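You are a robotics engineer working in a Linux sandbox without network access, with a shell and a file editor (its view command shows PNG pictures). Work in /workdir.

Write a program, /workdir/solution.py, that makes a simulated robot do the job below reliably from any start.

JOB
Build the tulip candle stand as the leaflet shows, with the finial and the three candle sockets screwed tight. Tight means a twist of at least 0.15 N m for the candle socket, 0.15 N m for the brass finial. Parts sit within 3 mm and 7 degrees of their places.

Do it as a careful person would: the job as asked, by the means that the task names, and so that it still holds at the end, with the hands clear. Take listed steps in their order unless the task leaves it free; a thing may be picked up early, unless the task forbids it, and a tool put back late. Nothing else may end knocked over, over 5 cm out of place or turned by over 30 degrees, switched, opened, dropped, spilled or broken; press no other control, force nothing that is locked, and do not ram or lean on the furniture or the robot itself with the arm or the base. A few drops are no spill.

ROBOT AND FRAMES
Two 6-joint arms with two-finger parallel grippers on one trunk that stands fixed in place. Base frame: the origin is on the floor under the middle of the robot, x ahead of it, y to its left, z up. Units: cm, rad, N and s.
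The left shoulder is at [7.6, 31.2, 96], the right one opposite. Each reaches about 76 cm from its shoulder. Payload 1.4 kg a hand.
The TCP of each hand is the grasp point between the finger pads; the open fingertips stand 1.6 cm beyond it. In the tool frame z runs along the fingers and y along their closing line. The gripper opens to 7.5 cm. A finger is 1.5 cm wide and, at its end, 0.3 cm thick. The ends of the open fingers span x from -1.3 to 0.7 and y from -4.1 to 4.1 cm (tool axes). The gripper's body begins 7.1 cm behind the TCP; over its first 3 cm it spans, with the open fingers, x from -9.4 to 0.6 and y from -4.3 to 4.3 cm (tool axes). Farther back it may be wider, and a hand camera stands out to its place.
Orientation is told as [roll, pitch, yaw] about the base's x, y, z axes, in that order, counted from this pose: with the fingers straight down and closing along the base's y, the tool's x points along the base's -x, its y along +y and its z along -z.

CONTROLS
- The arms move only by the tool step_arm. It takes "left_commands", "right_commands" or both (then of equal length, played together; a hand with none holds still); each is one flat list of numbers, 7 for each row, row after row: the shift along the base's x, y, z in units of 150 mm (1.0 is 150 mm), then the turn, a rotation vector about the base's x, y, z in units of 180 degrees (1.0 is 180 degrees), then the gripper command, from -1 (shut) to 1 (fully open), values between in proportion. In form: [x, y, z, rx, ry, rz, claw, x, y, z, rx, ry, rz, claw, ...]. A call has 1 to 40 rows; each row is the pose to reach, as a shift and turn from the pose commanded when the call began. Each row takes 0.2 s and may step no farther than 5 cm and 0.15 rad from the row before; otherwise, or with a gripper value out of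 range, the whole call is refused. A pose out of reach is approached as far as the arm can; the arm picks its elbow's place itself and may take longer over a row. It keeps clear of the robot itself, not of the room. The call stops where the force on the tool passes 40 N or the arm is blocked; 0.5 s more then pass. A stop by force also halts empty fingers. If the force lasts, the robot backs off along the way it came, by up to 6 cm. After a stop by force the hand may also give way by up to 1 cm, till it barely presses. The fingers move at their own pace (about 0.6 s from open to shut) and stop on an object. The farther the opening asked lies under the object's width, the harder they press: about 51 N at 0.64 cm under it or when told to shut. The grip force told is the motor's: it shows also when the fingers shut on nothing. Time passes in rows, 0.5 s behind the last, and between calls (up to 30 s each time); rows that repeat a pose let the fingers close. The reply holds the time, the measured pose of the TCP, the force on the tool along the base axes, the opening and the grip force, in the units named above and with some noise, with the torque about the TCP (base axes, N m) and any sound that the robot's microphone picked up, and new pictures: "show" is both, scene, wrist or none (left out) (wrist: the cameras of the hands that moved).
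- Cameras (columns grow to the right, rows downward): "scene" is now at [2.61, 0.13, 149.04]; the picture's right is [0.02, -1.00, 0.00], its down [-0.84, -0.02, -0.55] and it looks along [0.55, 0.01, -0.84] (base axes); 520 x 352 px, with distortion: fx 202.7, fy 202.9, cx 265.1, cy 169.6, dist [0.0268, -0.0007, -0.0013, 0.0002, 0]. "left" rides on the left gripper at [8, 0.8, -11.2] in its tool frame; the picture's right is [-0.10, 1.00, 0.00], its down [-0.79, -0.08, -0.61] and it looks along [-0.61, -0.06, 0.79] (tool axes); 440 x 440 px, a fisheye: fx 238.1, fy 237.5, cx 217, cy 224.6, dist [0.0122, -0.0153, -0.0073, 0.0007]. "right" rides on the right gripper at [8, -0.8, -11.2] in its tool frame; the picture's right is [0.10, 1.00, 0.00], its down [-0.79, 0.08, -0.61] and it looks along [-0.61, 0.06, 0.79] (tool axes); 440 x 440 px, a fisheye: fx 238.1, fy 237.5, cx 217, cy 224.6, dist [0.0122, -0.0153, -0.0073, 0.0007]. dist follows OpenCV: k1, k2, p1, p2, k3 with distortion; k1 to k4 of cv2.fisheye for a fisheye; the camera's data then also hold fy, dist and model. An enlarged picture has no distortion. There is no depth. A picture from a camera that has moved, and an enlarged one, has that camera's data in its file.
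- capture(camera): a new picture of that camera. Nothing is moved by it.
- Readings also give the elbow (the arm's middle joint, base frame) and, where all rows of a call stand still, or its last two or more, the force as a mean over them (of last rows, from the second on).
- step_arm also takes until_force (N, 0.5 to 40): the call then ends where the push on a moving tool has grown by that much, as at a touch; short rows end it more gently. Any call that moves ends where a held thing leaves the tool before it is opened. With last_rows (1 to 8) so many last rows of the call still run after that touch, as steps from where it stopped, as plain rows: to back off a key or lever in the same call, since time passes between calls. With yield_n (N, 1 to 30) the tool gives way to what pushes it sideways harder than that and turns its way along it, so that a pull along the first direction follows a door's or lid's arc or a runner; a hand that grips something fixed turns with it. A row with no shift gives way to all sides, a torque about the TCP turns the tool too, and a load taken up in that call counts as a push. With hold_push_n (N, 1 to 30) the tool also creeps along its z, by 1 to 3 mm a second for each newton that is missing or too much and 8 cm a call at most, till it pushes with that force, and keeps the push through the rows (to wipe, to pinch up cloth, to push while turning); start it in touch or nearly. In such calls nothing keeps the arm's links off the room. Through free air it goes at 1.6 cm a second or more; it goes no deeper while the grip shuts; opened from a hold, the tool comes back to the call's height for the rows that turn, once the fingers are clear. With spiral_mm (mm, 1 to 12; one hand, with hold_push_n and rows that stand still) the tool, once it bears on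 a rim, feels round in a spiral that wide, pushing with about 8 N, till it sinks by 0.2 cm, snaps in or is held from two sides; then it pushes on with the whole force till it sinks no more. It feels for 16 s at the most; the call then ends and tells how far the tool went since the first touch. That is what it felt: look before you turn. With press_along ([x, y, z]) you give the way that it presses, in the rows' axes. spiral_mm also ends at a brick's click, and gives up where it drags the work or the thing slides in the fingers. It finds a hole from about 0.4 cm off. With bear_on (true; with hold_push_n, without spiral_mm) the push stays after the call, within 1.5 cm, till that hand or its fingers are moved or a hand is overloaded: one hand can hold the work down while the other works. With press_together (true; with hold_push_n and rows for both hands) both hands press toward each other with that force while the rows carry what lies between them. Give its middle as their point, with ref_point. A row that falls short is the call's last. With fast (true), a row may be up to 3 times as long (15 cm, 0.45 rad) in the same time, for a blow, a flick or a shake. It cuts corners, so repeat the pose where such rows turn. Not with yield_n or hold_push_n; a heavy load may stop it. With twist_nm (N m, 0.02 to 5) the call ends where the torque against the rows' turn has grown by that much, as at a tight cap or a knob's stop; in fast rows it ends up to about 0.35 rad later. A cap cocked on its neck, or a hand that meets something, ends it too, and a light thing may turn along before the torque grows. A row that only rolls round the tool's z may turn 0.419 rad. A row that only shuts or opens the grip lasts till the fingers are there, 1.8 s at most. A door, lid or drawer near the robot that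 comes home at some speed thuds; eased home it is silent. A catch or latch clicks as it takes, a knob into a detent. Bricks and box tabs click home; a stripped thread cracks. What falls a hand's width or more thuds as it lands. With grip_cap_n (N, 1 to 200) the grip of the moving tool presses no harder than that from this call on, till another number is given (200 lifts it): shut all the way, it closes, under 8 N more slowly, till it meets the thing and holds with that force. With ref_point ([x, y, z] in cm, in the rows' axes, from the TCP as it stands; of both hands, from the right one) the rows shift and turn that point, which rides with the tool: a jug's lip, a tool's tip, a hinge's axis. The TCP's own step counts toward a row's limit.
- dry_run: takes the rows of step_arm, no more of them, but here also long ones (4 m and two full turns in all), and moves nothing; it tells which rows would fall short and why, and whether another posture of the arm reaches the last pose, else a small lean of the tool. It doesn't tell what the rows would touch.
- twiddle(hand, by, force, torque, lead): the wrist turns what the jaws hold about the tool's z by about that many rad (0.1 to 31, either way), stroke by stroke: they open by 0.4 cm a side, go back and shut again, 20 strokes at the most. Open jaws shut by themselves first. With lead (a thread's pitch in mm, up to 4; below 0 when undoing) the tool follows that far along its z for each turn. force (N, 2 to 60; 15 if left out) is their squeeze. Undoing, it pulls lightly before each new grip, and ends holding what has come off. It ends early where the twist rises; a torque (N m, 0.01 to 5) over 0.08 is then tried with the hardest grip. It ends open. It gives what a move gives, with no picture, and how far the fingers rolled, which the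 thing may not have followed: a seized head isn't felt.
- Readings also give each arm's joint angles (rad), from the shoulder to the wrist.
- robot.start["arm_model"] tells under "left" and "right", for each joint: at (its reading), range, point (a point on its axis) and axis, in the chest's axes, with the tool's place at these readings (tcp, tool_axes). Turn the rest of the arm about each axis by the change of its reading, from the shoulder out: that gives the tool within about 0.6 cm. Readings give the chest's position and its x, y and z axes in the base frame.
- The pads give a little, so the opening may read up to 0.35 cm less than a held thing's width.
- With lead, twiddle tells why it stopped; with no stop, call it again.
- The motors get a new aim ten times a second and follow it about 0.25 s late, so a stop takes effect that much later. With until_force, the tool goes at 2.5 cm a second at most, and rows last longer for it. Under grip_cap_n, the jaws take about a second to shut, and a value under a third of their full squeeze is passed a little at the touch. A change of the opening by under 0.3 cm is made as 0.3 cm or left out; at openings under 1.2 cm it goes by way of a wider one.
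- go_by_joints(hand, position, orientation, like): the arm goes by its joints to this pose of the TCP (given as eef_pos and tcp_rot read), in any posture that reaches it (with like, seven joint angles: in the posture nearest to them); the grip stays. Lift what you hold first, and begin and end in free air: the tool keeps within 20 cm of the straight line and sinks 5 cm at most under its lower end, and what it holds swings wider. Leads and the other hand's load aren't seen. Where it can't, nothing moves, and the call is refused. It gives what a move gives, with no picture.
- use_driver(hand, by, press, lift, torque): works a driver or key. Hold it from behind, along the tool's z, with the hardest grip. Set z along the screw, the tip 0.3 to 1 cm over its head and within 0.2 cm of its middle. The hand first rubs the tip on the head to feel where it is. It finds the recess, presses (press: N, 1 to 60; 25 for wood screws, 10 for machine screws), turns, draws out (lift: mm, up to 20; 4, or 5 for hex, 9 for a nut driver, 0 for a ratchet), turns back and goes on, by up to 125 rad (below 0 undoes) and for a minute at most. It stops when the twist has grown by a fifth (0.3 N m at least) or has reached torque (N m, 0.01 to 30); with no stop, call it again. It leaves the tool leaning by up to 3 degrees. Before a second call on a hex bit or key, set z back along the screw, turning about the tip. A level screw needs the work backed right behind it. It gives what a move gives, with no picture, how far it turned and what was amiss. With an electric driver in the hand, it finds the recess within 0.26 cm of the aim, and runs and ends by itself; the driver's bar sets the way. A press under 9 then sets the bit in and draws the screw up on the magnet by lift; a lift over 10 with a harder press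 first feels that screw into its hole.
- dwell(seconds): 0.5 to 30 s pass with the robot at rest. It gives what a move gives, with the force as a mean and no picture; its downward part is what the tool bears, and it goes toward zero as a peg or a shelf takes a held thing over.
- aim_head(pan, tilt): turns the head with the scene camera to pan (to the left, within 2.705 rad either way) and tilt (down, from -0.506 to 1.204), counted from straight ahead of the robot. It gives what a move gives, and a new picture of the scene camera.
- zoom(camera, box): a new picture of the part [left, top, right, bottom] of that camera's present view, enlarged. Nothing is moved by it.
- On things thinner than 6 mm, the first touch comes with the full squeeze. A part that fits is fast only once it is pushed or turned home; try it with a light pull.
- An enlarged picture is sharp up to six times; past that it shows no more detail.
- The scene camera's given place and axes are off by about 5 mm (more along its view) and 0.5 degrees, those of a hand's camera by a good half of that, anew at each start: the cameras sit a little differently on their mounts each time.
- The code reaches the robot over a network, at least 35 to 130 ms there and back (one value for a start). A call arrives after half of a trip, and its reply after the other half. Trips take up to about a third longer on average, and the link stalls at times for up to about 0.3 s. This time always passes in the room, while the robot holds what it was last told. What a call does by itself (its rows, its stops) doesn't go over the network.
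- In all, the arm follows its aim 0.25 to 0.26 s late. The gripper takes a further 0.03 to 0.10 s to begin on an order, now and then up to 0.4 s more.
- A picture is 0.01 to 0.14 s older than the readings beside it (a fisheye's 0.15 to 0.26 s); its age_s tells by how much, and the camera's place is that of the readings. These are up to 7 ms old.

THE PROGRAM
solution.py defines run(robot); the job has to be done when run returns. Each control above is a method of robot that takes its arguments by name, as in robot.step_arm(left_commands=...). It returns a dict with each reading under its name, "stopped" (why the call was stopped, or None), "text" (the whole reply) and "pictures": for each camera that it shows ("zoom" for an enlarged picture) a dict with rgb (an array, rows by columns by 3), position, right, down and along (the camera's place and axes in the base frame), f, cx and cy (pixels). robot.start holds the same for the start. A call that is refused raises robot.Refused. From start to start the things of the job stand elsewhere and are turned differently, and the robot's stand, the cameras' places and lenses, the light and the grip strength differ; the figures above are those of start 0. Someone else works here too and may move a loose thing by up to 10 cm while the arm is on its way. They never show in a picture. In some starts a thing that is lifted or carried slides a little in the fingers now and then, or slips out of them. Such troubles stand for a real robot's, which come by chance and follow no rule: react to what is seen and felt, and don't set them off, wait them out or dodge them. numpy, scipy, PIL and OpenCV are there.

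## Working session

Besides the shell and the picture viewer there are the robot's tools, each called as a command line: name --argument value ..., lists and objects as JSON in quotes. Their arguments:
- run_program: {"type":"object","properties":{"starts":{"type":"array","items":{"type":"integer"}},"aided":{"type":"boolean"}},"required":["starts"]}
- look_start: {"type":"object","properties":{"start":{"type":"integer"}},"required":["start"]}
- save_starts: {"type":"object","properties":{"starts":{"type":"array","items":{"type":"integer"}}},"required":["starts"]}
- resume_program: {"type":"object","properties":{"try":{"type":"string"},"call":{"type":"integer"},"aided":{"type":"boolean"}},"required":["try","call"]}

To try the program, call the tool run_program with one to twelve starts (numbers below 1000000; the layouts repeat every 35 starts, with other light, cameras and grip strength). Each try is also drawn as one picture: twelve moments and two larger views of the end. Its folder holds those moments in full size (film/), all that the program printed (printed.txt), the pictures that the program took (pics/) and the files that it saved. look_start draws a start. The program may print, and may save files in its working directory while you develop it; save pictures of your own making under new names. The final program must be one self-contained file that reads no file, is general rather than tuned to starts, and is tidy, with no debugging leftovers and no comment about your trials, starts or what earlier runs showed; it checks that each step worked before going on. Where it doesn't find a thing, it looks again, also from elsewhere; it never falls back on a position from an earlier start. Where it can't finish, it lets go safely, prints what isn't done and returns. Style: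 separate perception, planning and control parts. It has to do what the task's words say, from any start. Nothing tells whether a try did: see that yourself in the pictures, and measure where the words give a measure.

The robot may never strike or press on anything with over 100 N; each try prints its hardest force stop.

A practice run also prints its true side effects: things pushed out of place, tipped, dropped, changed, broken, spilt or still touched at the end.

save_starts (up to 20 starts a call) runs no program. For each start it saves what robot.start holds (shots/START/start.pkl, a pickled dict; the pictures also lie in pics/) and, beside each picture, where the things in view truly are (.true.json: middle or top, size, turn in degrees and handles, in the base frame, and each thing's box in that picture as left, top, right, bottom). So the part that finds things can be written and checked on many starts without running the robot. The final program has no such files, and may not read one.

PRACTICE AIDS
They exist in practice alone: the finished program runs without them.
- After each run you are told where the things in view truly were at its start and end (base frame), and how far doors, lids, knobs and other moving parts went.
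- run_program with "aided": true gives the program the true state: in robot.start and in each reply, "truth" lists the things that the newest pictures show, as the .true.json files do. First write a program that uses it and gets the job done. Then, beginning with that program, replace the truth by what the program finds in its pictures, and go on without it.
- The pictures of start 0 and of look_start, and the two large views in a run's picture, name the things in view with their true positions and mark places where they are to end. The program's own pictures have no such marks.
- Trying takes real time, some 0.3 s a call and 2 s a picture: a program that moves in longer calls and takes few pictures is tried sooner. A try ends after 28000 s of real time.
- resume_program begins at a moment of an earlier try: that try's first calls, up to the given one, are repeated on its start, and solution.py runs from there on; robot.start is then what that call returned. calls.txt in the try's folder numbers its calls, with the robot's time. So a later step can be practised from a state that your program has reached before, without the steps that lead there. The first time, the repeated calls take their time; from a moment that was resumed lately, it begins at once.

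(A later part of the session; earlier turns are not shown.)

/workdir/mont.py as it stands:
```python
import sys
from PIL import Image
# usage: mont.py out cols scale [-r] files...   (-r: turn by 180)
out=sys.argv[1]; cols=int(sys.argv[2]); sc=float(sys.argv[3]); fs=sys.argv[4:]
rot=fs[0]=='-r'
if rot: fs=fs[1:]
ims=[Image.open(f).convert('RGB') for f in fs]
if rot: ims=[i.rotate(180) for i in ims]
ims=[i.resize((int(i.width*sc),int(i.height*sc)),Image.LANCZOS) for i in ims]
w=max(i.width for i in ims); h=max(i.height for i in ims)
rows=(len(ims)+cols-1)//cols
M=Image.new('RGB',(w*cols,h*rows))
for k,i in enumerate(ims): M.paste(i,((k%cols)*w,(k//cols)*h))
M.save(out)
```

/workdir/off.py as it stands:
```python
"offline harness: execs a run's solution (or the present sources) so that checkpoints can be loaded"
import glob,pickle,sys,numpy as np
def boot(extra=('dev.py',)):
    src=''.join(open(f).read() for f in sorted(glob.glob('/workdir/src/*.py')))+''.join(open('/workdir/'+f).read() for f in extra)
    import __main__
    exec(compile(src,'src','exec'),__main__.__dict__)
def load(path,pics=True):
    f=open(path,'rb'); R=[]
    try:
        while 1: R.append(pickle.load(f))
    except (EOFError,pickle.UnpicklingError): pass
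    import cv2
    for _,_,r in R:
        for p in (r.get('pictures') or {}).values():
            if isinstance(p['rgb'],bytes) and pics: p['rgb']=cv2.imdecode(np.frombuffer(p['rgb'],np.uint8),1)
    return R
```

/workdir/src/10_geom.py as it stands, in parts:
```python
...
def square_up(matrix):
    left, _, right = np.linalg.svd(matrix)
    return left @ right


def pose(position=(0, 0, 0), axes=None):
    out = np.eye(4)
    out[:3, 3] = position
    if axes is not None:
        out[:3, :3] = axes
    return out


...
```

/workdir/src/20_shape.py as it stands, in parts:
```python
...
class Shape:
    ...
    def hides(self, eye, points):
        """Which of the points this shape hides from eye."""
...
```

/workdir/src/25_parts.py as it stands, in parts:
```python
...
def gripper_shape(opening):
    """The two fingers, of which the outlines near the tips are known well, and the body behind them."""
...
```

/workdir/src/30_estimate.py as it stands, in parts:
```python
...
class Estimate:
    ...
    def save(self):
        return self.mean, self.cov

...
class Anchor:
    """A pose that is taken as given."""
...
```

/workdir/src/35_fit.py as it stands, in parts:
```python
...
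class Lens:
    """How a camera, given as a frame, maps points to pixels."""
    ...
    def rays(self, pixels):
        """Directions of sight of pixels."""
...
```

resume_program --try "015_start0" --call 599 --aided true

```text
start 0: the program ran to its end; ended at 2321 s after 362 calls; force stops 0; side effects: none; picture: runs/016_start0/film.png
truly, at the start (base frame, cm): candle stand foot middle [48.1, 2.4, 81.9], turned -118.0 degrees; wax pan middle [37.9, -23.6, 75.1], turned -93.0 degrees; short candle middle [36.4, 26.8, 77.7], turned -92.0 degrees; red tulip glass middle [37.4, -32.8, 79.1], turned -93.0 degrees; brass branch middle [53.9, 35.2, 77.0], turned -92.0 degrees; brass branch middle [45.4, 35.6, 77.0], turned -92.0 degrees; wax pan middle [46.5, -24.0, 75.1], turned -93.0 degrees; short candle middle [45.0, 26.5, 77.7], turned -92.0 degrees; red tulip glass middle [54.6, -33.7, 79.1], turned -93.0 degrees; red tulip glass middle [46.0, -33.3, 79.1], turned -93.0 degrees; wax pan middle [55.1, -24.4, 75.1], turned -93.0 degrees; short candle middle [53.6, 26.2, 77.7], turned -92.0 degrees; brass branch middle [36.8, 35.9, 77.0], turned -92.0 degrees; locking disc middle [47.7, 19.9, 75.1], turned -92.0 degrees; candle socket middle [38.3, -15.9, 75.9], turned -93.0 degrees; candle socket middle [46.9, -16.3, 75.9], turned -93.0 degrees
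truly, at the end (base frame, cm): candle stand foot middle [40.2, -3.4, 81.9], turned -111.0 degrees; wax pan middle [47.9, -6.7, 88.6], turned -67.0 degrees; short candle middle [47.8, -6.8, 92.7], turned -122.0 degrees; red tulip glass middle [39.3, 4.9, 92.8], turned -32.0 degrees; brass branch middle [39.5, 1.8, 86.9], turned 96.0 degrees; brass branch middle [35.9, -6.5, 86.9], turned -145.0 degrees; wax pan middle [39.2, 4.9, 88.6], turned -32.0 degrees; short candle middle [33.3, -8.3, 92.7], turned -142.0 degrees; red tulip glass middle [33.4, -8.2, 92.8], turned -52.0 degrees; red tulip glass middle [47.9, -6.7, 92.8], turned -63.0 degrees; wax pan middle [33.4, -8.3, 88.6], turned -57.0 degrees; brass branch middle [45.0, -5.5, 86.9], turned -25.0 degrees; locking disc middle [40.1, -3.4, 88.1], turned 171.0 degrees; candle socket middle [33.3, -8.3, 89.6], turned -87.0 degrees; candle socket middle [47.8, -6.8, 89.6], turned -98.0 degrees; candle socket middle [39.2, 4.9, 89.6], turned -33.0 degrees
0.08/22 d0.0; foot 0.62/248,0.03/229 d0.5; branch 0.70/68,0.08/134 d0.5; pan 0.67/228,0.14/246 d0.2; disc 0.65/88,0.05/65 d0.6
    inspect miss [ 0.6  0.2  1.2  0.2 -0.1  0. ] sd [0.2 0.2 0.2]
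== checkpoint glass3 at call 919
STEP glass3 clock 0 [33.8 -8.2 88.1]
    choose_fetch right at [ 54.8 -33.8  74.4] tilt 30 az 0
  #167 pick>approach: right 0.76/97 d0.0; glass 0.72/444 d1.0
  #168 pick>approach: right 0.76/171 d0.0; glass 0.67/442 d0.4
    clasp w 5.53 sq 15
  #169 pick: right 0.75/131 d0.0; glass 0.73/436 d0.5
  #170 line_up: right 0.51/44,0.00/0 d0.0; glass 0.67/155,0.58/165 d1.3; foot 0.60/305,0.32/149 d3.4; branch 0.39/17,0.17/125 d3.3; finial 0.29/23,0.33/7 d3.1
    inspect miss [ 0.7 -0.7 97.1  0.3  1.3  0. ] sd [0.3 0.3 0.2]
  #171 line_up>poise: right 0.51/41,0.00/0 d0.0; glass 0.66/152,0.17/221 d0.4; foot 0.61/305,0.00/0 d1.7; branch 0.28/16,0.00/0 d1.4; pan 0.63/302,0.12/219 d1.3
    inspect miss [-0.6  1.1 83.3  0.2 -0.4  0. ] sd [0.3 0.3 0.2]
  #172 line_up>poise retry: right 0.51/41,0.00/0 d0.0; glass 0.66/152,0.17/221 d0.4; foot 0.61/305,0.00/0 d1.7; branch 0.28/16,0.00/0 d1.4; pan 0.63/302,0.12/219 d1.3
    align [-0.5  0.8 83.   0.2 -0.3  0. ]
    align [-0.5 -0.5 64.7 -0.2 -0.3  0. ]
  #173 lower: right 0.47/74,0.05/39 d0.0; glass 0.58/171,0.16/161 d0.1; foot 0.62/204,0.00/0 d1.2; branch 0.00/0,0.17/47 d1.1; pan 0.57/268,0.10/268 d0.9
    inspect miss [-0.5 -2.1 33.8 -0.6 -0.3  0. ] sd [0.2 0.2 0.2]
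  #174 lower retry: right 0.47/74,0.05/39 d0.0; glass 0.58/171,0.16/161 d0.1; foot 0.62/204,0.00/0 d1.2; branch 0.00/0,0.17/47 d1.1; pan 0.57/268,0.10/268 d0.9
    align [ 0.5 -0.  31.2  0.5 -0.4  0. ]
    align [ 0.2 -0.2 20.6  0.6 -0.5  0. ]
  #175 lower: right 0.51/70,0.11/54 d0.0; glass 0.59/141,0.11/123 d1.0; foot 0.58/174,0.00/0 d1.1; branch 0.00/0,0.15/69 d1.0; pan 0.58/242,0.09/242 d0.9
    inspect miss [-1.   0.  -0.7  0.4  1.3  0. ] sd [0.4 0.1 0.2]
  #176 lower retry: right 0.51/70,0.11/54 d0.0; glass 0.59/141,0.11/123 d1.0; foot 0.58/174,0.00/0 d1.1; branch 0.00/0,0.15/69 d1.0; pan 0.58/242,0.09/242 d0.9
  #177 check_seated: right 0.69/25,0.05/6 d0.0; foot 0.61/214,0.30/229 d1.2; branch 0.00/0,0.16/124 d1.1; disc 0.00/0,0.03/15 d1.0; finial 0.00/0,0.00/2 d1.0
    inspect miss [ 1.2  0.1  3.4 -0.5  1.3  0. ] sd [0.2 0.2 0.2]
  #178 check_seated retry: right 0.69/25,0.06/12 d0.0; foot 0.62/216,0.34/225 d1.0; branch 0.00/0,0.15/123 d1.0; disc 0.00/0,0.03/13 d0.9; finial 0.00/0,0.00/1 d0.9
The candle stand is built.
clock 2321.2
```

```bash
cd /workdir; grep -v "^    align\|retry" runs/016_start0/printed.txt | cut -c1-210 | sed -n 1,125p
```

```text
== checkpoint socket3 at call 599
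STEP socket3 clock 1456 [33.7 -8.5 88.1]
    choose_fetch right at [ 38.5 -15.9  74.4] tilt 45 az 50
  #102 pick>approach: right 0.72/150 d0.0; foot 0.60/394 d5.1; socket 0.78/162 d3.1
  #103 pick>approach: right 0.63/132 d0.0; foot 0.62/241 d0.6; socket 0.71/158 d0.4
  #104 pick: right 0.54/109 d0.0; socket 0.58/143 d0.7; foot 0.55/265 d0.7
  #105 line_up: right 0.59/117,0.57/84 d0.0; socket 0.71/140,0.72/72 d1.4; foot 0.59/418,0.56/244 d2.7; branch 0.54/70,0.50/175 d2.4; disc 0.49/149,0.55/86 d2.8
    inspect miss [ 1.1 -3.4 51.1  0.2 -0.3  0. ] sd [0.2 0.2 0.1]
  #106 line_up>poise: right 0.47/107,0.28/59 d0.0; socket 0.65/141,0.46/90 d0.6; foot 0.64/267,0.73/69 d1.5; branch 0.51/92,0.53/151 d1.4; pan 0.48/287,0.51/280 d1.1
    inspect miss [-0.4  0.5 13.8  0.1  0.1  0. ] sd [0.1 0.1 0.1]
  #107 lower: right 0.51/115,0.14/66 d0.0; socket 0.63/131,0.43/58 d0.1; foot 0.64/277,0.68/129 d1.9; branch 0.53/98,0.55/143 d1.7; pan 0.50/265,0.48/251 d1.5
    inspect miss [-0.1  0.2  3.9 -0.5  0.1  0. ] sd [0.1 0.1 0.1]
    turn 130 deg T [-0.07  0.13  0.01] f [ 0.1 -1.1 -0.1] w 2.83
    start_thread True miss [ 0.3 -0.1  5.9 -0.1 -0.1  0. ] f [-0.1 -1.9 -3.3]
    choose_stroke right tilt 5 angle 180
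  #108 screw: right 0.67/141 d0.0; foot 0.72/324 d2.2; branch 0.67/51 d2.2; pan 0.58/255 d2.2; socket 0.65/191 d1.3
    inspect miss [ 0.  -0.   3.6 -1.5 -0.1  0. ] sd [0.2 0.4 0.5]
    turn 180 deg T [0.04 0.02 0.05] f [1.3 1.9 1.2] w 2.80
    turn 180 deg T [ 0.08 -0.18  0.05] f [0.6 1.2 0.7] w 2.80
    turn 180 deg T [-0.04  0.13  0.07] f [1.  1.8 1.6] w 2.80
  #109 screw: right 0.64/142 d0.0; foot 0.69/317 d0.0; branch 0.65/52 d0.1; pan 0.55/249 d0.7; socket 0.63/192 d1.5
    inspect miss [ 0.  -0.   2.4 -1.7 -0.2  0. ] sd [0.1 0.3 0.4]
    turn 180 deg T [-0.08  0.13  0.08] f [2.6 2.  1.9] w 2.80
    turn 180 deg T [ 0.04 -0.13  0.02] f [0.6 1.4 2.1] w 2.80
    turn 180 deg T [-0.06  0.05  0.32] f [-1.9 -1.   2. ] w 2.80
  #110 screw: right 0.65/142 d0.0; foot 0.69/317 d0.8; branch 0.64/52 d0.9; pan 0.46/247 d0.9; socket 0.59/190 d1.0
    inspect miss [ 0.1 -0.2  2.5 -1.5 -0.2  0. ] sd [0.1 0.3 0.4]
Trouble: the candle socket binds before it is down
  #111 survey: foot 0.53/352 d0.9; branch 0.59/60 d0.4; branch 0.33/43 d1.4; branch 0.60/59 d1.1; pan 0.74/321 d3.2
  #112 survey: glass 0.00/0,0.00/0,0.74/447 d2.2; glass 0.00/0,0.00/0,0.72/419 d0.9; glass 0.00/0,0.00/0,0.71/449 d1.0; candle 0.48/183,0.47/183,0.00/0 d0.4; candle 0.44/173,0.48/178,0.00/0 d0.2
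    survey lost [] foot [40.4 -3.4 73.9]
    choose_stroke left tilt 15 angle 160
    choose_stroke right tilt 5 angle 180
    choose_stroke right tilt 5 angle 180
  #113 approach: right 0.70/150 d0.0; foot 0.55/270 d1.1; branch 0.25/19 d1.5; disc 0.67/131 d1.5; finial 0.68/173 d1.5
  #114 approach: right 0.65/133 d0.0; foot 0.60/185 d0.4; pan 0.56/240 d0.3; socket 0.64/169 d0.4
    choose_stroke right tilt 5 angle 180
  #115 screw: right 0.64/146 d0.0; foot 0.62/304 d0.9; branch 0.72/49 d0.7; pan 0.46/243 d0.9; socket 0.56/192 d1.2
    inspect miss [ 0.6  0.1  1.5 -0.9  0.   0. ] sd [0.1 0.2 0.3]
   [call 690 stopped: stopped in row 12 (right hand): the held thing left the tool; the commanded pose is now the measured one]
Trouble: the right arm stopped: stopped in row 12 (right hand): the held thing left the tool; the commanded pose is now the measured one
  #116 survey: foot 0.53/352 d0.6; branch 0.60/60 d0.6; branch 0.33/43 d0.5; branch 0.64/58 d0.5; pan 0.75/321 d0.5
  #117 survey: glass 0.00/0,0.00/0,0.74/448 d2.3; glass 0.00/0,0.00/0,0.72/419 d0.9; glass 0.00/0,0.00/0,0.70/449 d1.0; candle 0.47/183,0.47/183,0.00/0 d0.5; candle 0.43/173,0.48/178,0.00/0 d0.2
    survey lost [] foot [40.4 -3.4 73.9]
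    choose_stroke left tilt 15 angle 160
    choose_stroke right tilt 5 angle 180
    choose_stroke right tilt 5 angle 180
  #118 approach: right 0.72/152 d0.0; foot 0.53/281 d1.5; branch 0.23/15 d1.2; disc 0.65/149 d1.0; finial 0.69/170 d1.0
  #119 approach: right 0.62/138 d0.0; foot 0.57/178 d0.5; pan 0.55/212 d0.5; socket 0.63/169 d0.4
    choose_stroke right tilt 5 angle 180
  #120 screw: right 0.68/143 d0.0; foot 0.57/309 d2.0; branch 0.70/50 d2.1; pan 0.54/260 d1.7; socket 0.62/165 d1.8
    inspect miss [ 0.3  0.1  0.7 -0.6  0.   0. ] sd [0.1 0.2 0.3]
    clasp w 2.73 sq 32
    turn 180 deg T [-0.04  0.    0.45] f [ 1.4  2.4 -0.3] w 2.76
  #121 screw: right 0.69/144 d0.0; foot 0.54/330 d1.9; branch 0.65/55 d2.0; pan 0.43/255 d2.9; socket 0.61/191 d2.7
    inspect miss [ 0.3 -0.   2.1 -0.5  0.1  0. ] sd [0.1 0.2 0.4]
Trouble: the candle socket binds before it is down
  #122 survey: foot 0.51/351 d0.4; branch 0.60/60 d0.5; branch 0.33/43 d0.5; branch 0.66/59 d0.5; pan 0.72/320 d0.5
  #123 survey: glass 0.00/0,0.00/0,0.74/449 d2.2; glass 0.00/0,0.00/0,0.72/418 d0.9; glass 0.00/0,0.00/0,0.70/449 d1.7; candle 0.47/183,0.47/183,0.00/0 d0.4; candle 0.43/173,0.48/178,0.00/0 d0.2
    survey lost [] foot [40.4 -3.3 73.9]
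    choose_stroke left tilt 15 angle 160
    choose_stroke right tilt 5 angle 180
    choose_stroke right tilt 5 angle 180
  #124 approach: right 0.67/152 d0.0; foot 0.51/271 d2.5; branch 0.23/19 d1.6; disc 0.63/149 d1.6; finial 0.71/172 d1.5
  #125 approach: right 0.60/135 d0.0; foot 0.54/184 d0.6; pan 0.57/236 d0.6; socket 0.65/162 d0.7
    choose_stroke right tilt 5 angle 180
  #126 screw: right 0.66/144 d0.0; foot 0.42/302 d2.8; branch 0.68/48 d2.9; pan 0.51/265 d2.6; socket 0.63/165 d2.8
    inspect miss [ 0.2  0.2  0.6 -0.3  0.1  0. ] sd [0.1 0.2 0.3]
    clasp w 2.80 sq 32
    turn 180 deg T [-0.07  0.    0.34] f [-2.  -0.9 -0.3] w 2.69
  #127 screw: right 0.70/142 d0.0; foot 0.49/327 d3.5; branch 0.71/55 d2.5; pan 0.45/259 d1.9; socket 0.60/190 d1.6
    inspect miss [ 0.1 -0.1  1.7 -0.2  0.1  0. ] sd [0.1 0.3 0.4]
  #128 check_seated: right 0.47/56 d0.0; foot 0.49/279 d4.9; branch 0.27/27 d3.0; pan 0.58/288 d2.3; socket 0.62/190 d2.4
    inspect miss [ 0.4  0.1  1.1 -0.4  0.9  0. ] sd [0.4 0.2 0.5]
== checkpoint candle1 at call 744
STEP candle1 clock 0 [48.  -6.9 89.4]
    choose_fetch left at [36.7 27.  74.5] tilt 35 az -10
  #129 pick>approach: left 0.76/136 d0.0; candle 0.62/140 d3.0; candle 0.64/175 d2.2
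  #130 pick>approach: left 0.64/149 d0.0; candle 0.77/173 d0.6
    clasp w 1.36 sq 12
  #131 pick: left 0.53/115 d0.0; candle 0.53/71 d0.3
  #132 line_up: left 0.55/99,0.61/98 d0.0; candle 0.72/71,0.73/63 d1.8; foot 0.68/46,0.00/5 d1.3; branch 0.64/66,0.64/78 d1.5; pan 0.55/279,0.54/260 d1.6
    inspect miss [ 0.9  0.5 41.4 -0.2 -0.   0. ] sd [0.2 0.3 0.2]
  #133 line_up>poise: left 0.41/73,0.48/59 d0.0; candle 0.81/48,0.71/62 d0.3; pan 0.60/270,0.50/244 d1.1; socket 0.56/147,0.57/126 d1.0
    inspect miss [-0.9 -0.5 19.4  0.   0.3  0. ] sd [0.2 0.2 0.2]
  #134 lower: left 0.47/93,0.50/79 d0.0; candle 0.67/42,0.65/31 d0.3; branch 0.78/8,0.49/41 d0.7; pan 0.60/273,0.53/260 d0.7; socket 0.54/143,0.58/105 d0.8
    inspect miss [ 0.5 -0.3  2.   0.  -0.9  0. ] sd [0.3 0.2 0.2]
  #135 check_seated: foot 0.47/13,0.00/0 d0.4; branch 0.77/31,0.56/66 d0.5; pan 0.60/279,0.52/260 d0.6; socket 0.61/150,0.58/102 d0.6; candle 0.78/87,0.91/73 d1.7
    inspect miss [ 0.5 -0.2  1.9 -0.3  0.5  0. ] sd [0.2 0.2 0.2]
== checkpoint candle2 at call 771
STEP candle2 clock 0 [33.6 -8.2 89.3]
    choose_fetch left at [45.3 26.6 74.5] tilt 30 az 0
  #136 pick>approach: left 0.79/139 d0.0; candle 0.73/176 d0.8; candle 0.50/151 d1.6
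  #137 pick>approach: left 0.69/150 d0.0; candle 0.76/174 d0.6
    clasp w 1.29 sq 12
  #138 pick: left 0.53/116 d0.0; candle 0.67/72 d0.9
  #139 line_up: left 0.48/67,0.18/50 d0.0; candle 0.78/48,0.63/81 d0.2; foot 0.51/237,0.65/32 d3.4; branch 0.52/56,0.00/0 d2.1; finial 0.53/153,0.57/147 d1.5
    inspect miss [ 1.3  0.1 74.1 -1.1  0.3  0. ] sd [0.3 0.4 0.2]
  #140 line_up>poise: left 0.46/72,0.43/54 d0.0; candle 0.83/48,0.69/62 d0.8; foot 0.30/61,0.62/36 d0.7; branch 0.70/59,0.00/1 d0.6; pan 0.57/279,0.48/247 d0.6
    inspect miss [-0.3 -1.1 18.  -0.4  0.1  0. ] sd [0.1 0.2 0.2]
  #141 lower: left 0.49/90,0.44/71 d0.0; candle 0.64/44,0.67/30 d0.6; foot 0.30/102,0.60/91 d0.6; branch 0.69/63,0.45/44 d0.5; pan 0.56/275,0.46/261 d0.5
    inspect miss [ 0.1 -0.   1.3  0.7 -0.4  0. ] sd [0.1 0.4 0.2]
  #142 check_seated: left 0.59/23,0.00/0 d0.0; foot 0.44/265,0.61/168 d0.8; branch 0.65/62,0.50/67 d0.6; pan 0.59/287,0.48/262 d0.6; socket 0.74/129,0.63/104 d0.6
    inspect miss [ 0.1 -0.1  1.2 -0.1 -0.1  0. ] sd [0.2 0.2 0.1]
== checkpoint candle3 at call 806
STEP candle3 clock 0 [39.2  5.  89.3]
    choose_fetch left at [54.  26.3 74.4] tilt 30 az 0
  #143 pick>approach: left 0.82/135 d0.0; candle 0.74/176 d1.7
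  #144 pick>approach: left 0.71/147 d0.0; candle 0.78/174 d0.9
    clasp w 1.29 sq 12
  #145 pick: left 0.52/115 d0.0; candle 0.66/70 d1.3
  #146 line_up: left 0.46/65,0.18/39 d0.0; candle 0.64/48,0.71/78 d0.4; foot 0.61/332,0.00/0 d2.5; branch 0.38/39,0.00/1 d2.2; finial 0.62/168,0.35/11 d2.2
    inspect miss [ 2.9  3.3 79.4 -0.9  0.   0. ] sd [0.3 0.4 0.2]
  #147 line_up>poise: left 0.38/73,0.46/57 d0.0; candle 0.76/48,0.75/61 d0.3; foot 0.63/191,0.00/0 d0.8; branch 0.43/32,0.00/1 d0.7; pan 0.59/278,0.62/241 d0.9
    inspect miss [ 0.3  1.1 18.7  0.2  0.3  0. ] sd [0.1 0.2 0.2]
  #148 lower: left 0.46/91,0.51/75 d0.0; candle 0.70/43,0.91/29 d0.6; foot 0.61/209,0.00/0 d1.1; branch 0.30/31,0.55/37 d1.0; pan 0.58/273,0.59/255 d0.8
    inspect miss [-0.2 -0.8  1.2  0.3  0.9  0. ] sd [0.2 0.2 0.2]
  #149 check_seated: left 0.00/5,0.00/0 d0.0; foot 0.68/248,0.00/0 d1.1; branch 0.44/36,0.62/59 d1.0; pan 0.60/287,0.62/255 d0.8; socket 0.71/128,0.53/104 d0.8
    inspect miss [ 0.1 -0.6  1.3 -1.   0.4  0. ] sd [0.1 0.2 0.2]
== checkpoint glass1 at call 841
STEP glass1 clock 0 [39.4  5.  88.1]
    choose_fetch right at [ 37.7 -33.   74.3] tilt 30 az -10
  #150 pick>approach: right 0.76/99 d0.0; glass 0.69/441 d3.8; glass 0.73/221 d5.2
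  #151 pick>approach: right 0.75/171 d0.0; glass 0.67/440 d1.7; glass 0.60/238 d2.3
    clasp w 5.53 sq 15
```

View /workdir/runs/016_start0/film.png

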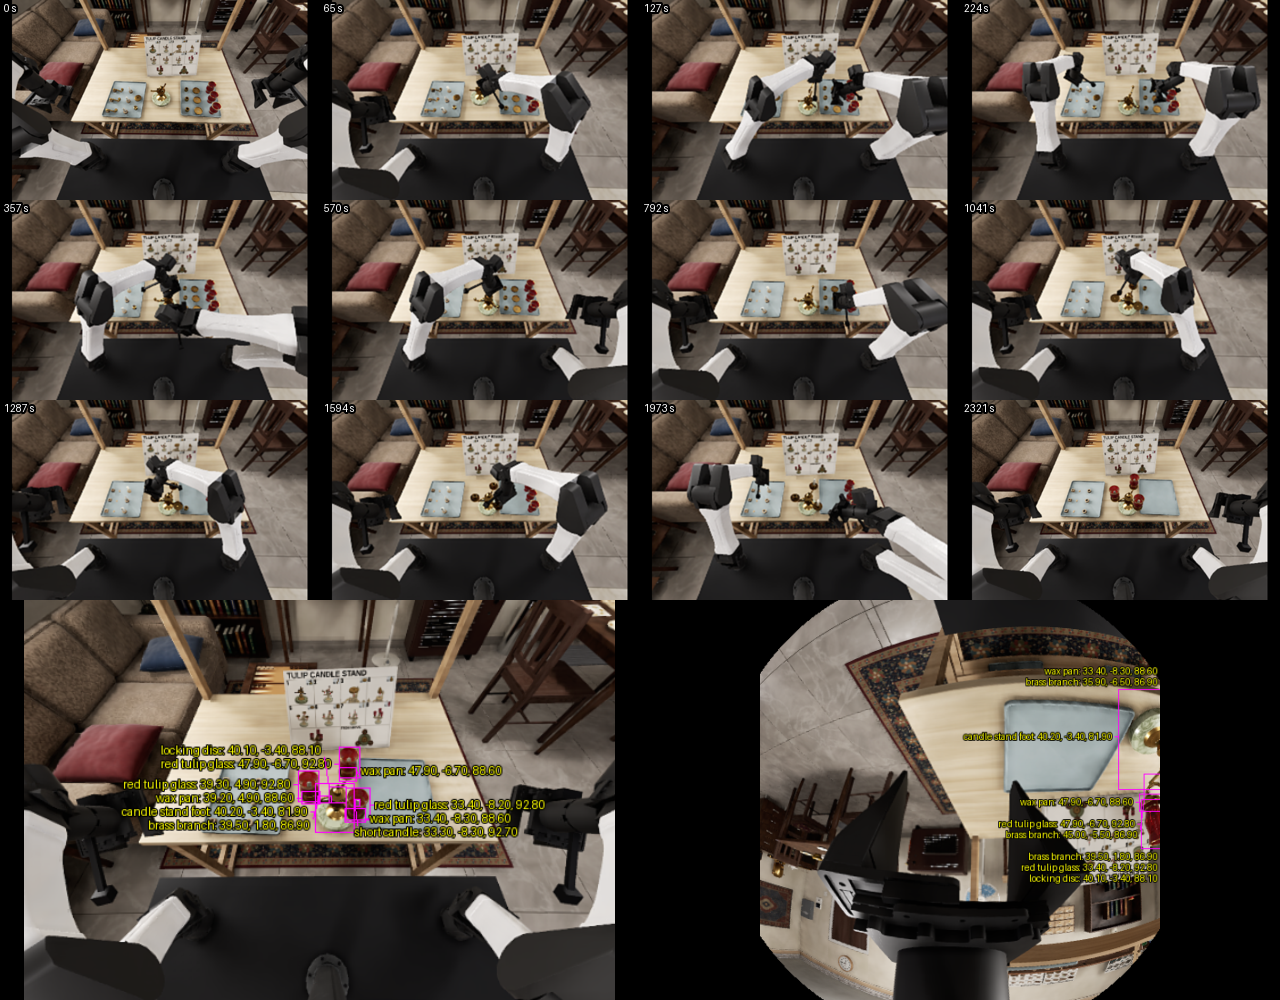

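```bash
cd /workdir; grep -v "^    align\|retry" runs/016_start0/printed.txt | cut -c1-190 | sed -n 126,160p; cat > a8.py <<'EOF'
import off
R=off.load('runs/016_start0/rec.pkl',False)
for n in range(687,692):
    name,kw,r=R[n-599]
    print(n,name,{k:v for k,v in kw.items() if 'commands' not in k},len(kw.get('right_commands',[]))//7,[ (k,r.get('right_'+k)) for k in ('eef_pos','tcp_rot','force','wrist_torque','grip_width','finger_force')],r['stopped'])
EOF
python a8.py; python mont.py v/a.jpg 1 0.9 runs/016_start0/f170.jpg runs/016_start0/f171.jpg
```

```text
  #152 pick: right 0.69/129 d0.0; glass 0.71/434 d1.1
  #153 line_up: right 0.52/46,0.29/37 d0.0; glass 0.78/152,0.13/282 d0.3; foot 0.75/153,0.00/0 d6.9; branch 0.67/62,0.00/0 d5.9; finial 0.68/120,0.10/167 d5.6
    inspect miss [-0.   5.8 97.   0.9  1.5  0. ] sd [0.3 0.4 0.3]
  #155 line_up>poise: right 0.50/43,0.19/11 d0.0; glass 0.73/151,0.28/249 d0.9; foot 0.79/58,0.05/129 d1.4; branch 0.65/61,0.06/13 d1.3; pan 0.65/299,0.10/223 d1.4
    inspect miss [-2.   0.2 84.1  0.4  0.5  0. ] sd [0.3 0.3 0.2]
  #156 lower: right 0.48/74,0.05/39 d0.0; glass 0.71/170,0.19/154 d0.3; foot 0.74/29,0.07/215 d0.5; branch 0.71/49,0.03/71 d0.6; pan 0.55/262,0.10/268 d0.5
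    inspect miss [-0.9 -1.1 33.5  0.5 -0.3  0. ] sd [0.2 0.2 0.2]
  #157 lower: right 0.50/70,0.06/52 d0.0; glass 0.68/162,0.10/124 d1.2; foot 0.00/0,0.10/210 d0.6; branch 0.78/28,0.07/85 d0.5; pan 0.56/245,0.08/244 d0.6
    inspect miss [-0.8 -0.3  0.8  1.3  0.6  0. ] sd [0.2 0.2 0.2]
  #158 check_seated: right 0.70/31,0.04/12 d0.0; foot 0.77/184,0.07/401 d1.2; branch 0.70/64,0.09/92 d1.0; disc 0.73/68,0.06/94 d1.2; finial 0.66/161,0.11/137 d1.2
    inspect miss [ 0.1 -0.7  0.4 -0.3  0.2  0. ] sd [0.2 0.2 0.2]
== checkpoint glass2 at call 880
STEP glass2 clock 0 [48.  -6.5 88.2]
    choose_fetch right at [ 46.2 -33.4  74.5] tilt 30 az 0
  #159 pick>approach: right 0.72/97 d0.0; glass 0.71/233 d3.5; glass 0.75/442 d2.8
  #160 pick>approach: right 0.79/172 d0.0; glass 0.67/244 d1.3; glass 0.69/442 d0.9
    clasp w 5.53 sq 15
  #161 pick: right 0.70/132 d0.0; glass 0.72/438 d0.7
  #162 line_up: right 0.53/44,0.06/23 d0.0; glass 0.72/154,0.24/250 d1.1; foot 0.64/173,0.00/0 d1.0; branch 0.72/63,0.00/0 d1.0; pan 0.68/307,0.01/65 d2.5
    inspect miss [-2.9  4.4 98.2 -1.1 -0.9  0. ] sd [0.3 0.4 0.3]
  #163 line_up>poise: right 0.51/45,0.17/16 d0.0; glass 0.72/156,0.29/157 d0.2; foot 0.62/154,0.00/0 d0.5; branch 0.71/65,0.00/0 d0.3; pan 0.65/302,0.07/224 d0.3
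    inspect miss [-0.7 -0.1 85.4  0.5 -0.2  0. ] sd [0.2 0.4 0.2]
  #164 lower: right 0.53/74,0.08/50 d0.0; glass 0.69/174,0.18/143 d0.3; foot 0.77/69,0.00/0 d0.6; branch 0.69/74,0.05/58 d0.6; pan 0.59/257,0.06/270 d0.7
    inspect miss [-0.8 -1.9 33.6  0.3 -0.4  0. ] sd [0.1 0.2 0.2]
  #165 lower: right 0.55/72,0.10/59 d0.0; glass 0.67/156,0.15/105 d2.0; foot 0.66/15,0.00/0 d1.1; branch 0.55/68,0.03/81 d1.0; pan 0.59/243,0.10/246 d1.1
    inspect miss [-0.2 -0.9  0.9 -0.9  0.7  0. ] sd [0.2 0.3 0.2]
  #166 check_seated: right 0.72/38,0.08/22 d0.0; foot 0.62/248,0.03/229 d0.5; branch 0.70/68,0.08/134 d0.5; pan 0.67/228,0.14/246 d0.2; disc 0.65/88,0.05/65 d0.6
    inspect miss [ 0.6  0.2  1.2  0.2 -0.1  0. ] sd [0.2 0.2 0.2]
== checkpoint glass3 at call 919
STEP glass3 clock 0 [33.8 -8.2 88.1]
    choose_fetch right at [ 54.8 -33.8  74.4] tilt 30 az 0
  #167 pick>approach: right 0.76/97 d0.0; glass 0.72/444 d1.0
  #168 pick>approach: right 0.76/171 d0.0; glass 0.67/442 d0.4
    clasp w 5.53 sq 15
  #169 pick: right 0.75/131 d0.0; glass 0.73/436 d0.5
687 step_arm {} 20 [('eef_pos', [33.43, -8.21, 91.09]), ('tcp_rot', [0.012, -0.108, 2.243]), ('force', [1.9, 1.8, 0.4]), ('wrist_torque', [0.01, 0.0, -0.02]), ('grip_width', 4.51), ('finger_force', 0.0)] None
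688 zoom {'camera': 'right', 'box': [143, 118, 303, 278]} 0 [('eef_pos', None), ('tcp_rot', None), ('force', None), ('wrist_torque', None), ('grip_width', None), ('finger_force', None)] None
689 step_arm {} 2 [('eef_pos', [33.36, -8.33, 91.12]), ('tcp_rot', [0.01, -0.103, 2.25]), ('force', [1.2, 1.7, 0.5]), ('wrist_torque', [0.04, -0.05, -0.04]), ('grip_width', 2.8), ('finger_force', 24.9)] None
690 step_arm {} 13 [('eef_pos', [34.12, -6.47, 91.13]), ('tcp_rot', [0.019, -0.157, 1.222]), ('force', [-0.3, -0.5, -0.8]), ('wrist_torque', [0.06, -0.01, 0.02]), ('grip_width', 0.07), ('finger_force', 0.0)] stopped in row 12 (right hand): the held thing left the tool; the commanded pose is now the measured one
691 step_arm {} 0 [('eef_pos', [34.13, -6.47, 91.14]), ('tcp_rot', [0.019, -0.159, 1.222]), ('force', [-0.8, -0.2, -0.4]), ('wrist_torque', [0.0, -0.01, 0.01]), ('grip_width', 0.07), ('finger_force', 0.0)] None
```

View /workdir/v/a.jpg

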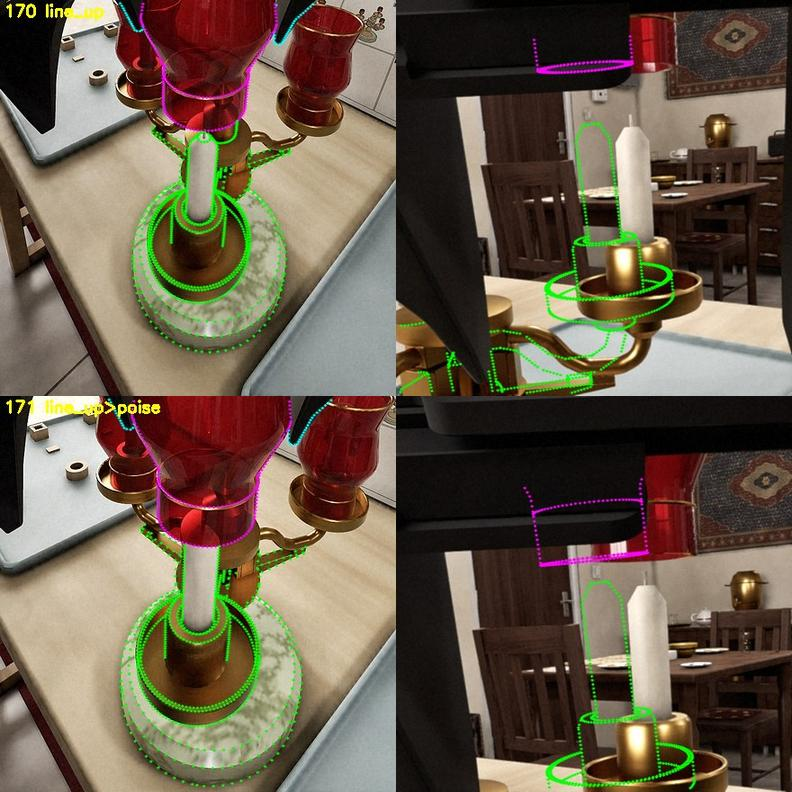

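```bash
cd /workdir; grep -il "twist_nm" *.py old/* 2>/dev/null | head; grep -rh -i "twist\|torque.*grown" runs/*/printed.txt | head -5; cat > a8.py <<'EOF'
import off; off.boot(())
from PIL import Image
R=off.load('runs/015_start0/rec.pkl',False)
ims=[]
for n,(name,kw,r) in enumerate(R):
    if name=='capture' and kw['camera']=='left':
        d=r['pictures']['left']; d['rgb']=cv2.imdecode(np.frombuffer(d['rgb'],np.uint8),1)
        cam=pose((8,0.8,-11.2),square_up(np.array([[-0.10,1,0],[-0.79,-0.08,-0.61],[-0.61,-0.06,0.79]]).T))
        L=Lens(d,Anchor(None,cam)); g=gripper_shape(7.5)
        u=np.stack(np.meshgrid(np.arange(0,440,2),np.arange(0,440,2)),2).reshape(-1,2).astype(float)
        hid=g.hides(cam[:3,3],cam[:3,3]+30*L.rays(u)).reshape(220,220).astype(np.uint8)
        im=np.clip(255*(d['rgb']/255.)**0.5,0,255).astype(np.uint8); im=cv2.resize(im,None,fx=2,fy=2)
        cs=cv2.findContours(cv2.resize(hid,None,fx=4,fy=4,interpolation=0),cv2.RETR_LIST,cv2.CHAIN_APPROX_NONE)[0]
        cv2.drawContours(im,cs,-1,(0,255,0),1); ims.append(im[::-1,::-1]); break
Image.fromarray(np.hstack(ims)).save('v/a.jpg')
EOF
python a8.py; grep -n -B6 -A3 "Trouble" runs/015_start2/printed.txt | cut -c1-200 | sed -n 1,40p
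```

```text
209-STEP socket1 clock 0 [43.2  3.2 88.3]
210-    choose_fetch right at [ 38.9 -19.   74.6] tilt 30 az 20
211-  #83 pick>approach: right 0.70/146 d0.0; foot 0.70/511 d3.0; socket 0.74/170 d1.6; socket 0.64/116 d1.1
212-  #84 pick>approach: right 0.63/132 d0.0; socket 0.71/164 d0.6
213-    clasp w 2.79 sq 25
214-  #85 pick: right 0.57/109 d0.0; socket 0.61/136 d0.6
215:Trouble: the candle socket cannot be set down as it is held
216-   [call 476 stopped: stopped in row 10 (right hand): the held thing left the tool; the commanded pose is now the measured one]
217:Trouble: the right arm stopped: stopped in row 10 (right hand): the held thing left the tool; the commanded pose is now the measured one
218-  #86 survey: foot 0.56/357 d1.2; branch 0.35/97 d1.3; branch 0.41/87 d1.0; branch 0.52/96 d1.3; pan 0.59/365 d0.6
219-  #87 survey: glass 0.00/0,0.00/0,0.71/451 d2.1; glass 0.00/0,0.00/0,0.72/447 d1.4; glass 0.00/0,0.00/0,0.69/451 d2.2; socket 0.69/194,0.00/0,0.69/194 d0.6; socket 0.62/203,0.00/0,0.65/203 d0.7
220-    survey lost [] foot [42.9 -5.1 74. ]
221-    choose_fetch right at [ 38.9 -19.   74.6] tilt 30 az 20
222-  #88 pick>approach: right 0.70/148 d0.0; foot 0.69/513 d1.2; socket 0.75/169 d1.5; socket 0.60/115 d2.2
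223-  #89 pick>approach: right 0.66/132 d0.0; socket 0.73/162 d0.5
224-    clasp w 2.79 sq 25
225-  #90 pick: right 0.57/108 d0.0; socket 0.61/138 d0.8
226:Trouble: the candle socket cannot be set down as it is held
227-  #91 survey: foot 0.56/358 d0.1; branch 0.32/97 d0.2; branch 0.42/87 d0.1; branch 0.52/96 d0.1; pan 0.60/364 d0.2
228-  #92 survey: glass 0.00/0,0.00/0,0.72/447 d1.2; glass 0.00/0,0.00/0,0.71/450 d2.1; glass 0.00/0,0.00/0,0.69/451 d2.2; socket 0.69/194,0.00/0,0.69/194 d0.6; socket 0.68/198,0.00/0,0.70/198 d1.2
229-    survey lost [] foot [42.9 -5.1 74. ]
230:Trouble: the candle socket cannot be set down as it is held
231-  #93 survey: foot 0.56/358 d0.0; branch 0.34/97 d0.1; branch 0.41/87 d0.0; branch 0.52/96 d0.0; pan 0.60/364 d0.0
232-  #94 survey: glass 0.00/0,0.00/0,0.72/447 d1.6; glass 0.00/0,0.00/0,0.71/450 d2.2; glass 0.00/0,0.00/0,0.69/451 d2.3; socket 0.69/194,0.00/0,0.69/194 d0.6; socket 0.67/198,0.00/0,0.70/198 d1.2
233-    survey lost [] foot [42.9 -5.1 74. ]
234-    choose_fetch right at [ 40.7 -28.6  74.6] tilt 30 az -20
235-  #95 pick>approach: right 0.76/148 d0.0; glass 0.74/153 d5.1; glass 0.83/152 d3.8; socket 0.70/168 d3.2
236-  #96 pick>approach: right 0.68/135 d0.0; socket 0.72/162 d0.6
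237-    clasp w 2.86 sq 25
238-  #97 pick: right 0.54/110 d0.0; socket 0.62/138 d1.0
239:Trouble: the candle socket cannot be set down as it is held
240-  #98 survey: foot 0.56/358 d0.0; branch 0.34/97 d0.0; branch 0.43/87 d0.0; branch 0.52/96 d0.0; pan 0.60/364 d0.0
241-  #99 survey: glass 0.00/0,0.00/0,0.72/447 d1.7; glass 0.00/0,0.00/0,0.71/450 d2.1; glass 0.00/0,0.00/0,0.69/451 d2.2; socket 0.69/194,0.00/0,0.70/194 d0.6; socket 0.67/198,0.00/0,0.71/198 d1.2
242-    survey lost [] foot [42.9 -5.1 74. ]
243:Trouble: the candle socket cannot be set down as it is held
244-Giving up: no attempt worked
245-Not done: 3 x candle socket, 3 x candle, 3 x glass
246-clock 1191.4
```

View /workdir/v/a.jpg

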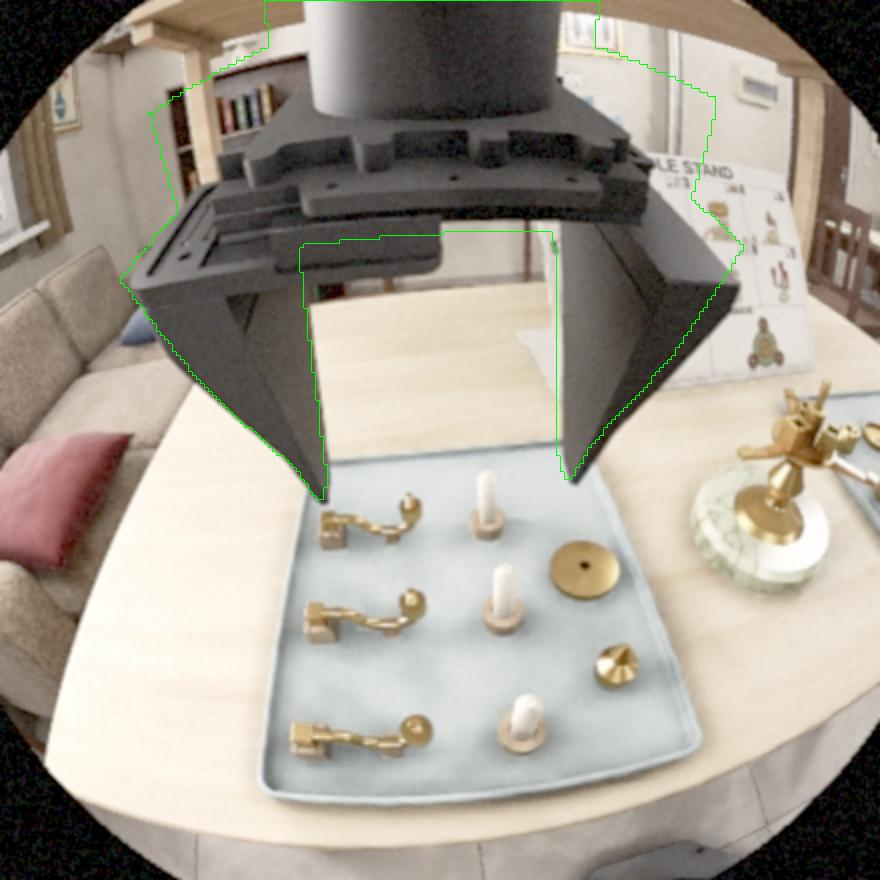

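```bash
cd /workdir; grep -n "Trouble\|STEP\|stopped\|survey lost" runs/015_start8/printed.txt | cut -c1-170 | tail -22; grep -n -B12 -m1 "Trouble" runs/015_start8/printed.txt | cut -c1-200;  grep -n -B3 -A2 -m1 "Trouble" runs/015_start7/printed.txt | cut -c1-200; python - <<'EOF'
import off
for s,n0 in ((7,None),(2,476)):
    R=off.load('runs/015_start%d/rec.pkl'%s,False)
    n0=n0 or next(n for n,(a,k,r) in enumerate(R) if r.get('stopped'))
    for n in range(n0-4,n0+1):
        a,k,r=R[n]; side='left' if s==7 else 'right'
        print(s,n,a,r.get('clock'),r.get(side+'_eef_pos'),r.get(side+'_grip_width'),r.get(side+'_finger_force'))
    print(R[n0][2]['text'][:300])
EOF
```

```text
1:STEP look_round clock 0 
3:    survey lost [] foot [52.2 -0.1 74. ]
4:STEP calibrate clock 0 
9:STEP calibrate clock 40 
14:STEP place_foot clock 59 
21:STEP branch1 clock 0 [45.9 -3.5 84.4]
39:STEP branch2 clock 0 [43.1 -4.2 84.5]
57:STEP branch3 clock 0 [44.3 -1.3 84.4]
97:Trouble: the branch does not go on its place
100:    survey lost [] foot [44.6 -3.2 74. ]
138:Trouble: the branch is not to be seen on its place
139:Trouble: the left arm has no free way
142:    survey lost [branch] foot [44.6 -3.2 74. ]
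149:Trouble: the branch is not where it was
152:    survey lost [branch] foot [44.6 -3.2 74. ]
156:Trouble: the branch is not where it was
159:    survey lost [branch] foot [44.6 -3.2 74. ]
164:Trouble: no branch is to be seen
85-    inspect miss [-1.5 -6.   0.  -1.3  0.2  0.3] sd [0.2 0.2 0.2]
86-  #39 lower retry: left 0.57/107,0.51/16 d0.0; branch 0.48/105,0.45/146 d11.4; foot 0.60/310,0.62/386 d0.7; branch 0.67/151,0.56/56 d0.6; branch 0.52/61,0.60/119 d0.6
87-  #40 lower>poise: left 0.54/103,0.47/12 d0.0; branch 0.46/107,0.37/166 d0.6; foot 0.57/302,0.63/379 d1.9; branch 0.77/123,0.57/59 d1.6; branch 0.51/84,0.60/119 d1.7
88-    inspect miss [-0.9  0.5 23.5 -0.1 -0.1 -0.4] sd [0.2 0.2 0.1]
89-    align [ 0.2 -0.2 22.8 -0.2 -0.6  0.2]
90-    align [ 0.5 -1.1 12.9 -0.4 -0.9  0.2]
91-    align [-0.7 -1.3  7.4 -0.4 -0.7 -0. ]
92-  #41 lower: left 0.54/114,0.42/31 d0.0; branch 0.56/103,0.50/131 d1.4; foot 0.58/248,0.62/384 d1.7; branch 0.74/101,0.56/57 d1.5; branch 0.54/53,0.61/118 d1.5
93-    inspect miss [-3.  -3.4  1.3 -0.2  0.6 -0.2] sd [0.2 0.2 0.1]
94-  #42 lower>poise: left 0.54/105,0.38/14 d0.0; branch 0.54/101,0.44/168 d0.9; foot 0.57/298,0.62/370 d1.4; branch 0.76/124,0.59/59 d1.2; branch 0.56/80,0.61/118 d1.3
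95-    inspect miss [-2.8 -0.  23.2  0.   0.6 -0.4] sd [0.2 0.2 0.1]
96-    align [ 0.7 -0.4 22.2 -0.4 -0.   0.1]
97:Trouble: the branch does not go on its place
43-    clasp w 1.69 sq 200
44-  #22 pick: left 0.63/144 d0.0; branch 0.56/286 d0.4; branch 0.60/162 d0.6
45-   [call 80 stopped: stopped in row 14 (left hand): the held thing left the tool; the commanded pose is now the measured one]
46:Trouble: the right arm stopped: stopped in row 14 (left hand): the held thing left the tool; the commanded pose is now the measured one
47-  #23 survey: foot 0.60/552 d3.5; branch 0.65/245 d3.9
48-  #24 survey: glass 0.00/0,0.00/0,0.72/449 d0.9; glass 0.00/0,0.00/0,0.75/443 d2.7; glass 0.00/0,0.00/0,0.73/445 d1.2; branch 0.00/0,0.60/253,0.00/0 d1.6; branch 0.30/234,0.00/0,0.35/158 d1.4
7 76 zoom None None None None
7 77 step_arm 168.0 [34.7, 30.03, 78.16] 1.69 53.1
7 78 step_arm 171.2 [34.78, 29.92, 81.12] 1.69 53.3
7 79 zoom None None None None
7 80 step_arm 175.4 [34.82, 29.91, 81.15] 0.0 41.5
clock: 175.4
left_eef_pos: [34.82, 29.91, 81.15]
left_tcp_rot: [-0.007, -0.506, 0.225]
left_force: [0.2, 0.2, -1.5]
left_wrist_torque: [-0.04, 0.01, 0.01]
left_grip_width: 0.0
left_finger_force: 41.5
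left_joint angles: [0.037, 0.058, 0.0, 2.546, 0.044, 1.689, 0.23]
left_elbow: [9.49, 29.89, 122.4]
r
2 472 zoom None None None None
2 473 step_arm 1032.5 [40.01, -18.33, 81.14] 2.79 25.2
2 474 step_arm 1035.9 [40.04, -18.32, 81.17] 2.79 24.8
2 475 step_arm 1037.3 [40.08, -18.36, 81.19] 2.79 25.2
2 476 step_arm 1040.7 [40.27, -18.3, 86.87] 0.0 36.6
clock: 1040.7
left_eef_pos: [26.47, 0.67, 98.59]
left_tcp_rot: [-0.094, -0.853, -0.862]
left_force: [0.9, 0.6, -0.3]
left_wrist_torque: [-0.02, 0.0, -0.01]
left_grip_width: 7.51
left_finger_force: 0.0
left_joint angles: [0.937, -0.246, 0.0, 2.215, 0.314, 1.532, 0.049]
left_elbow: [3.39, 33.61, 121.6
```

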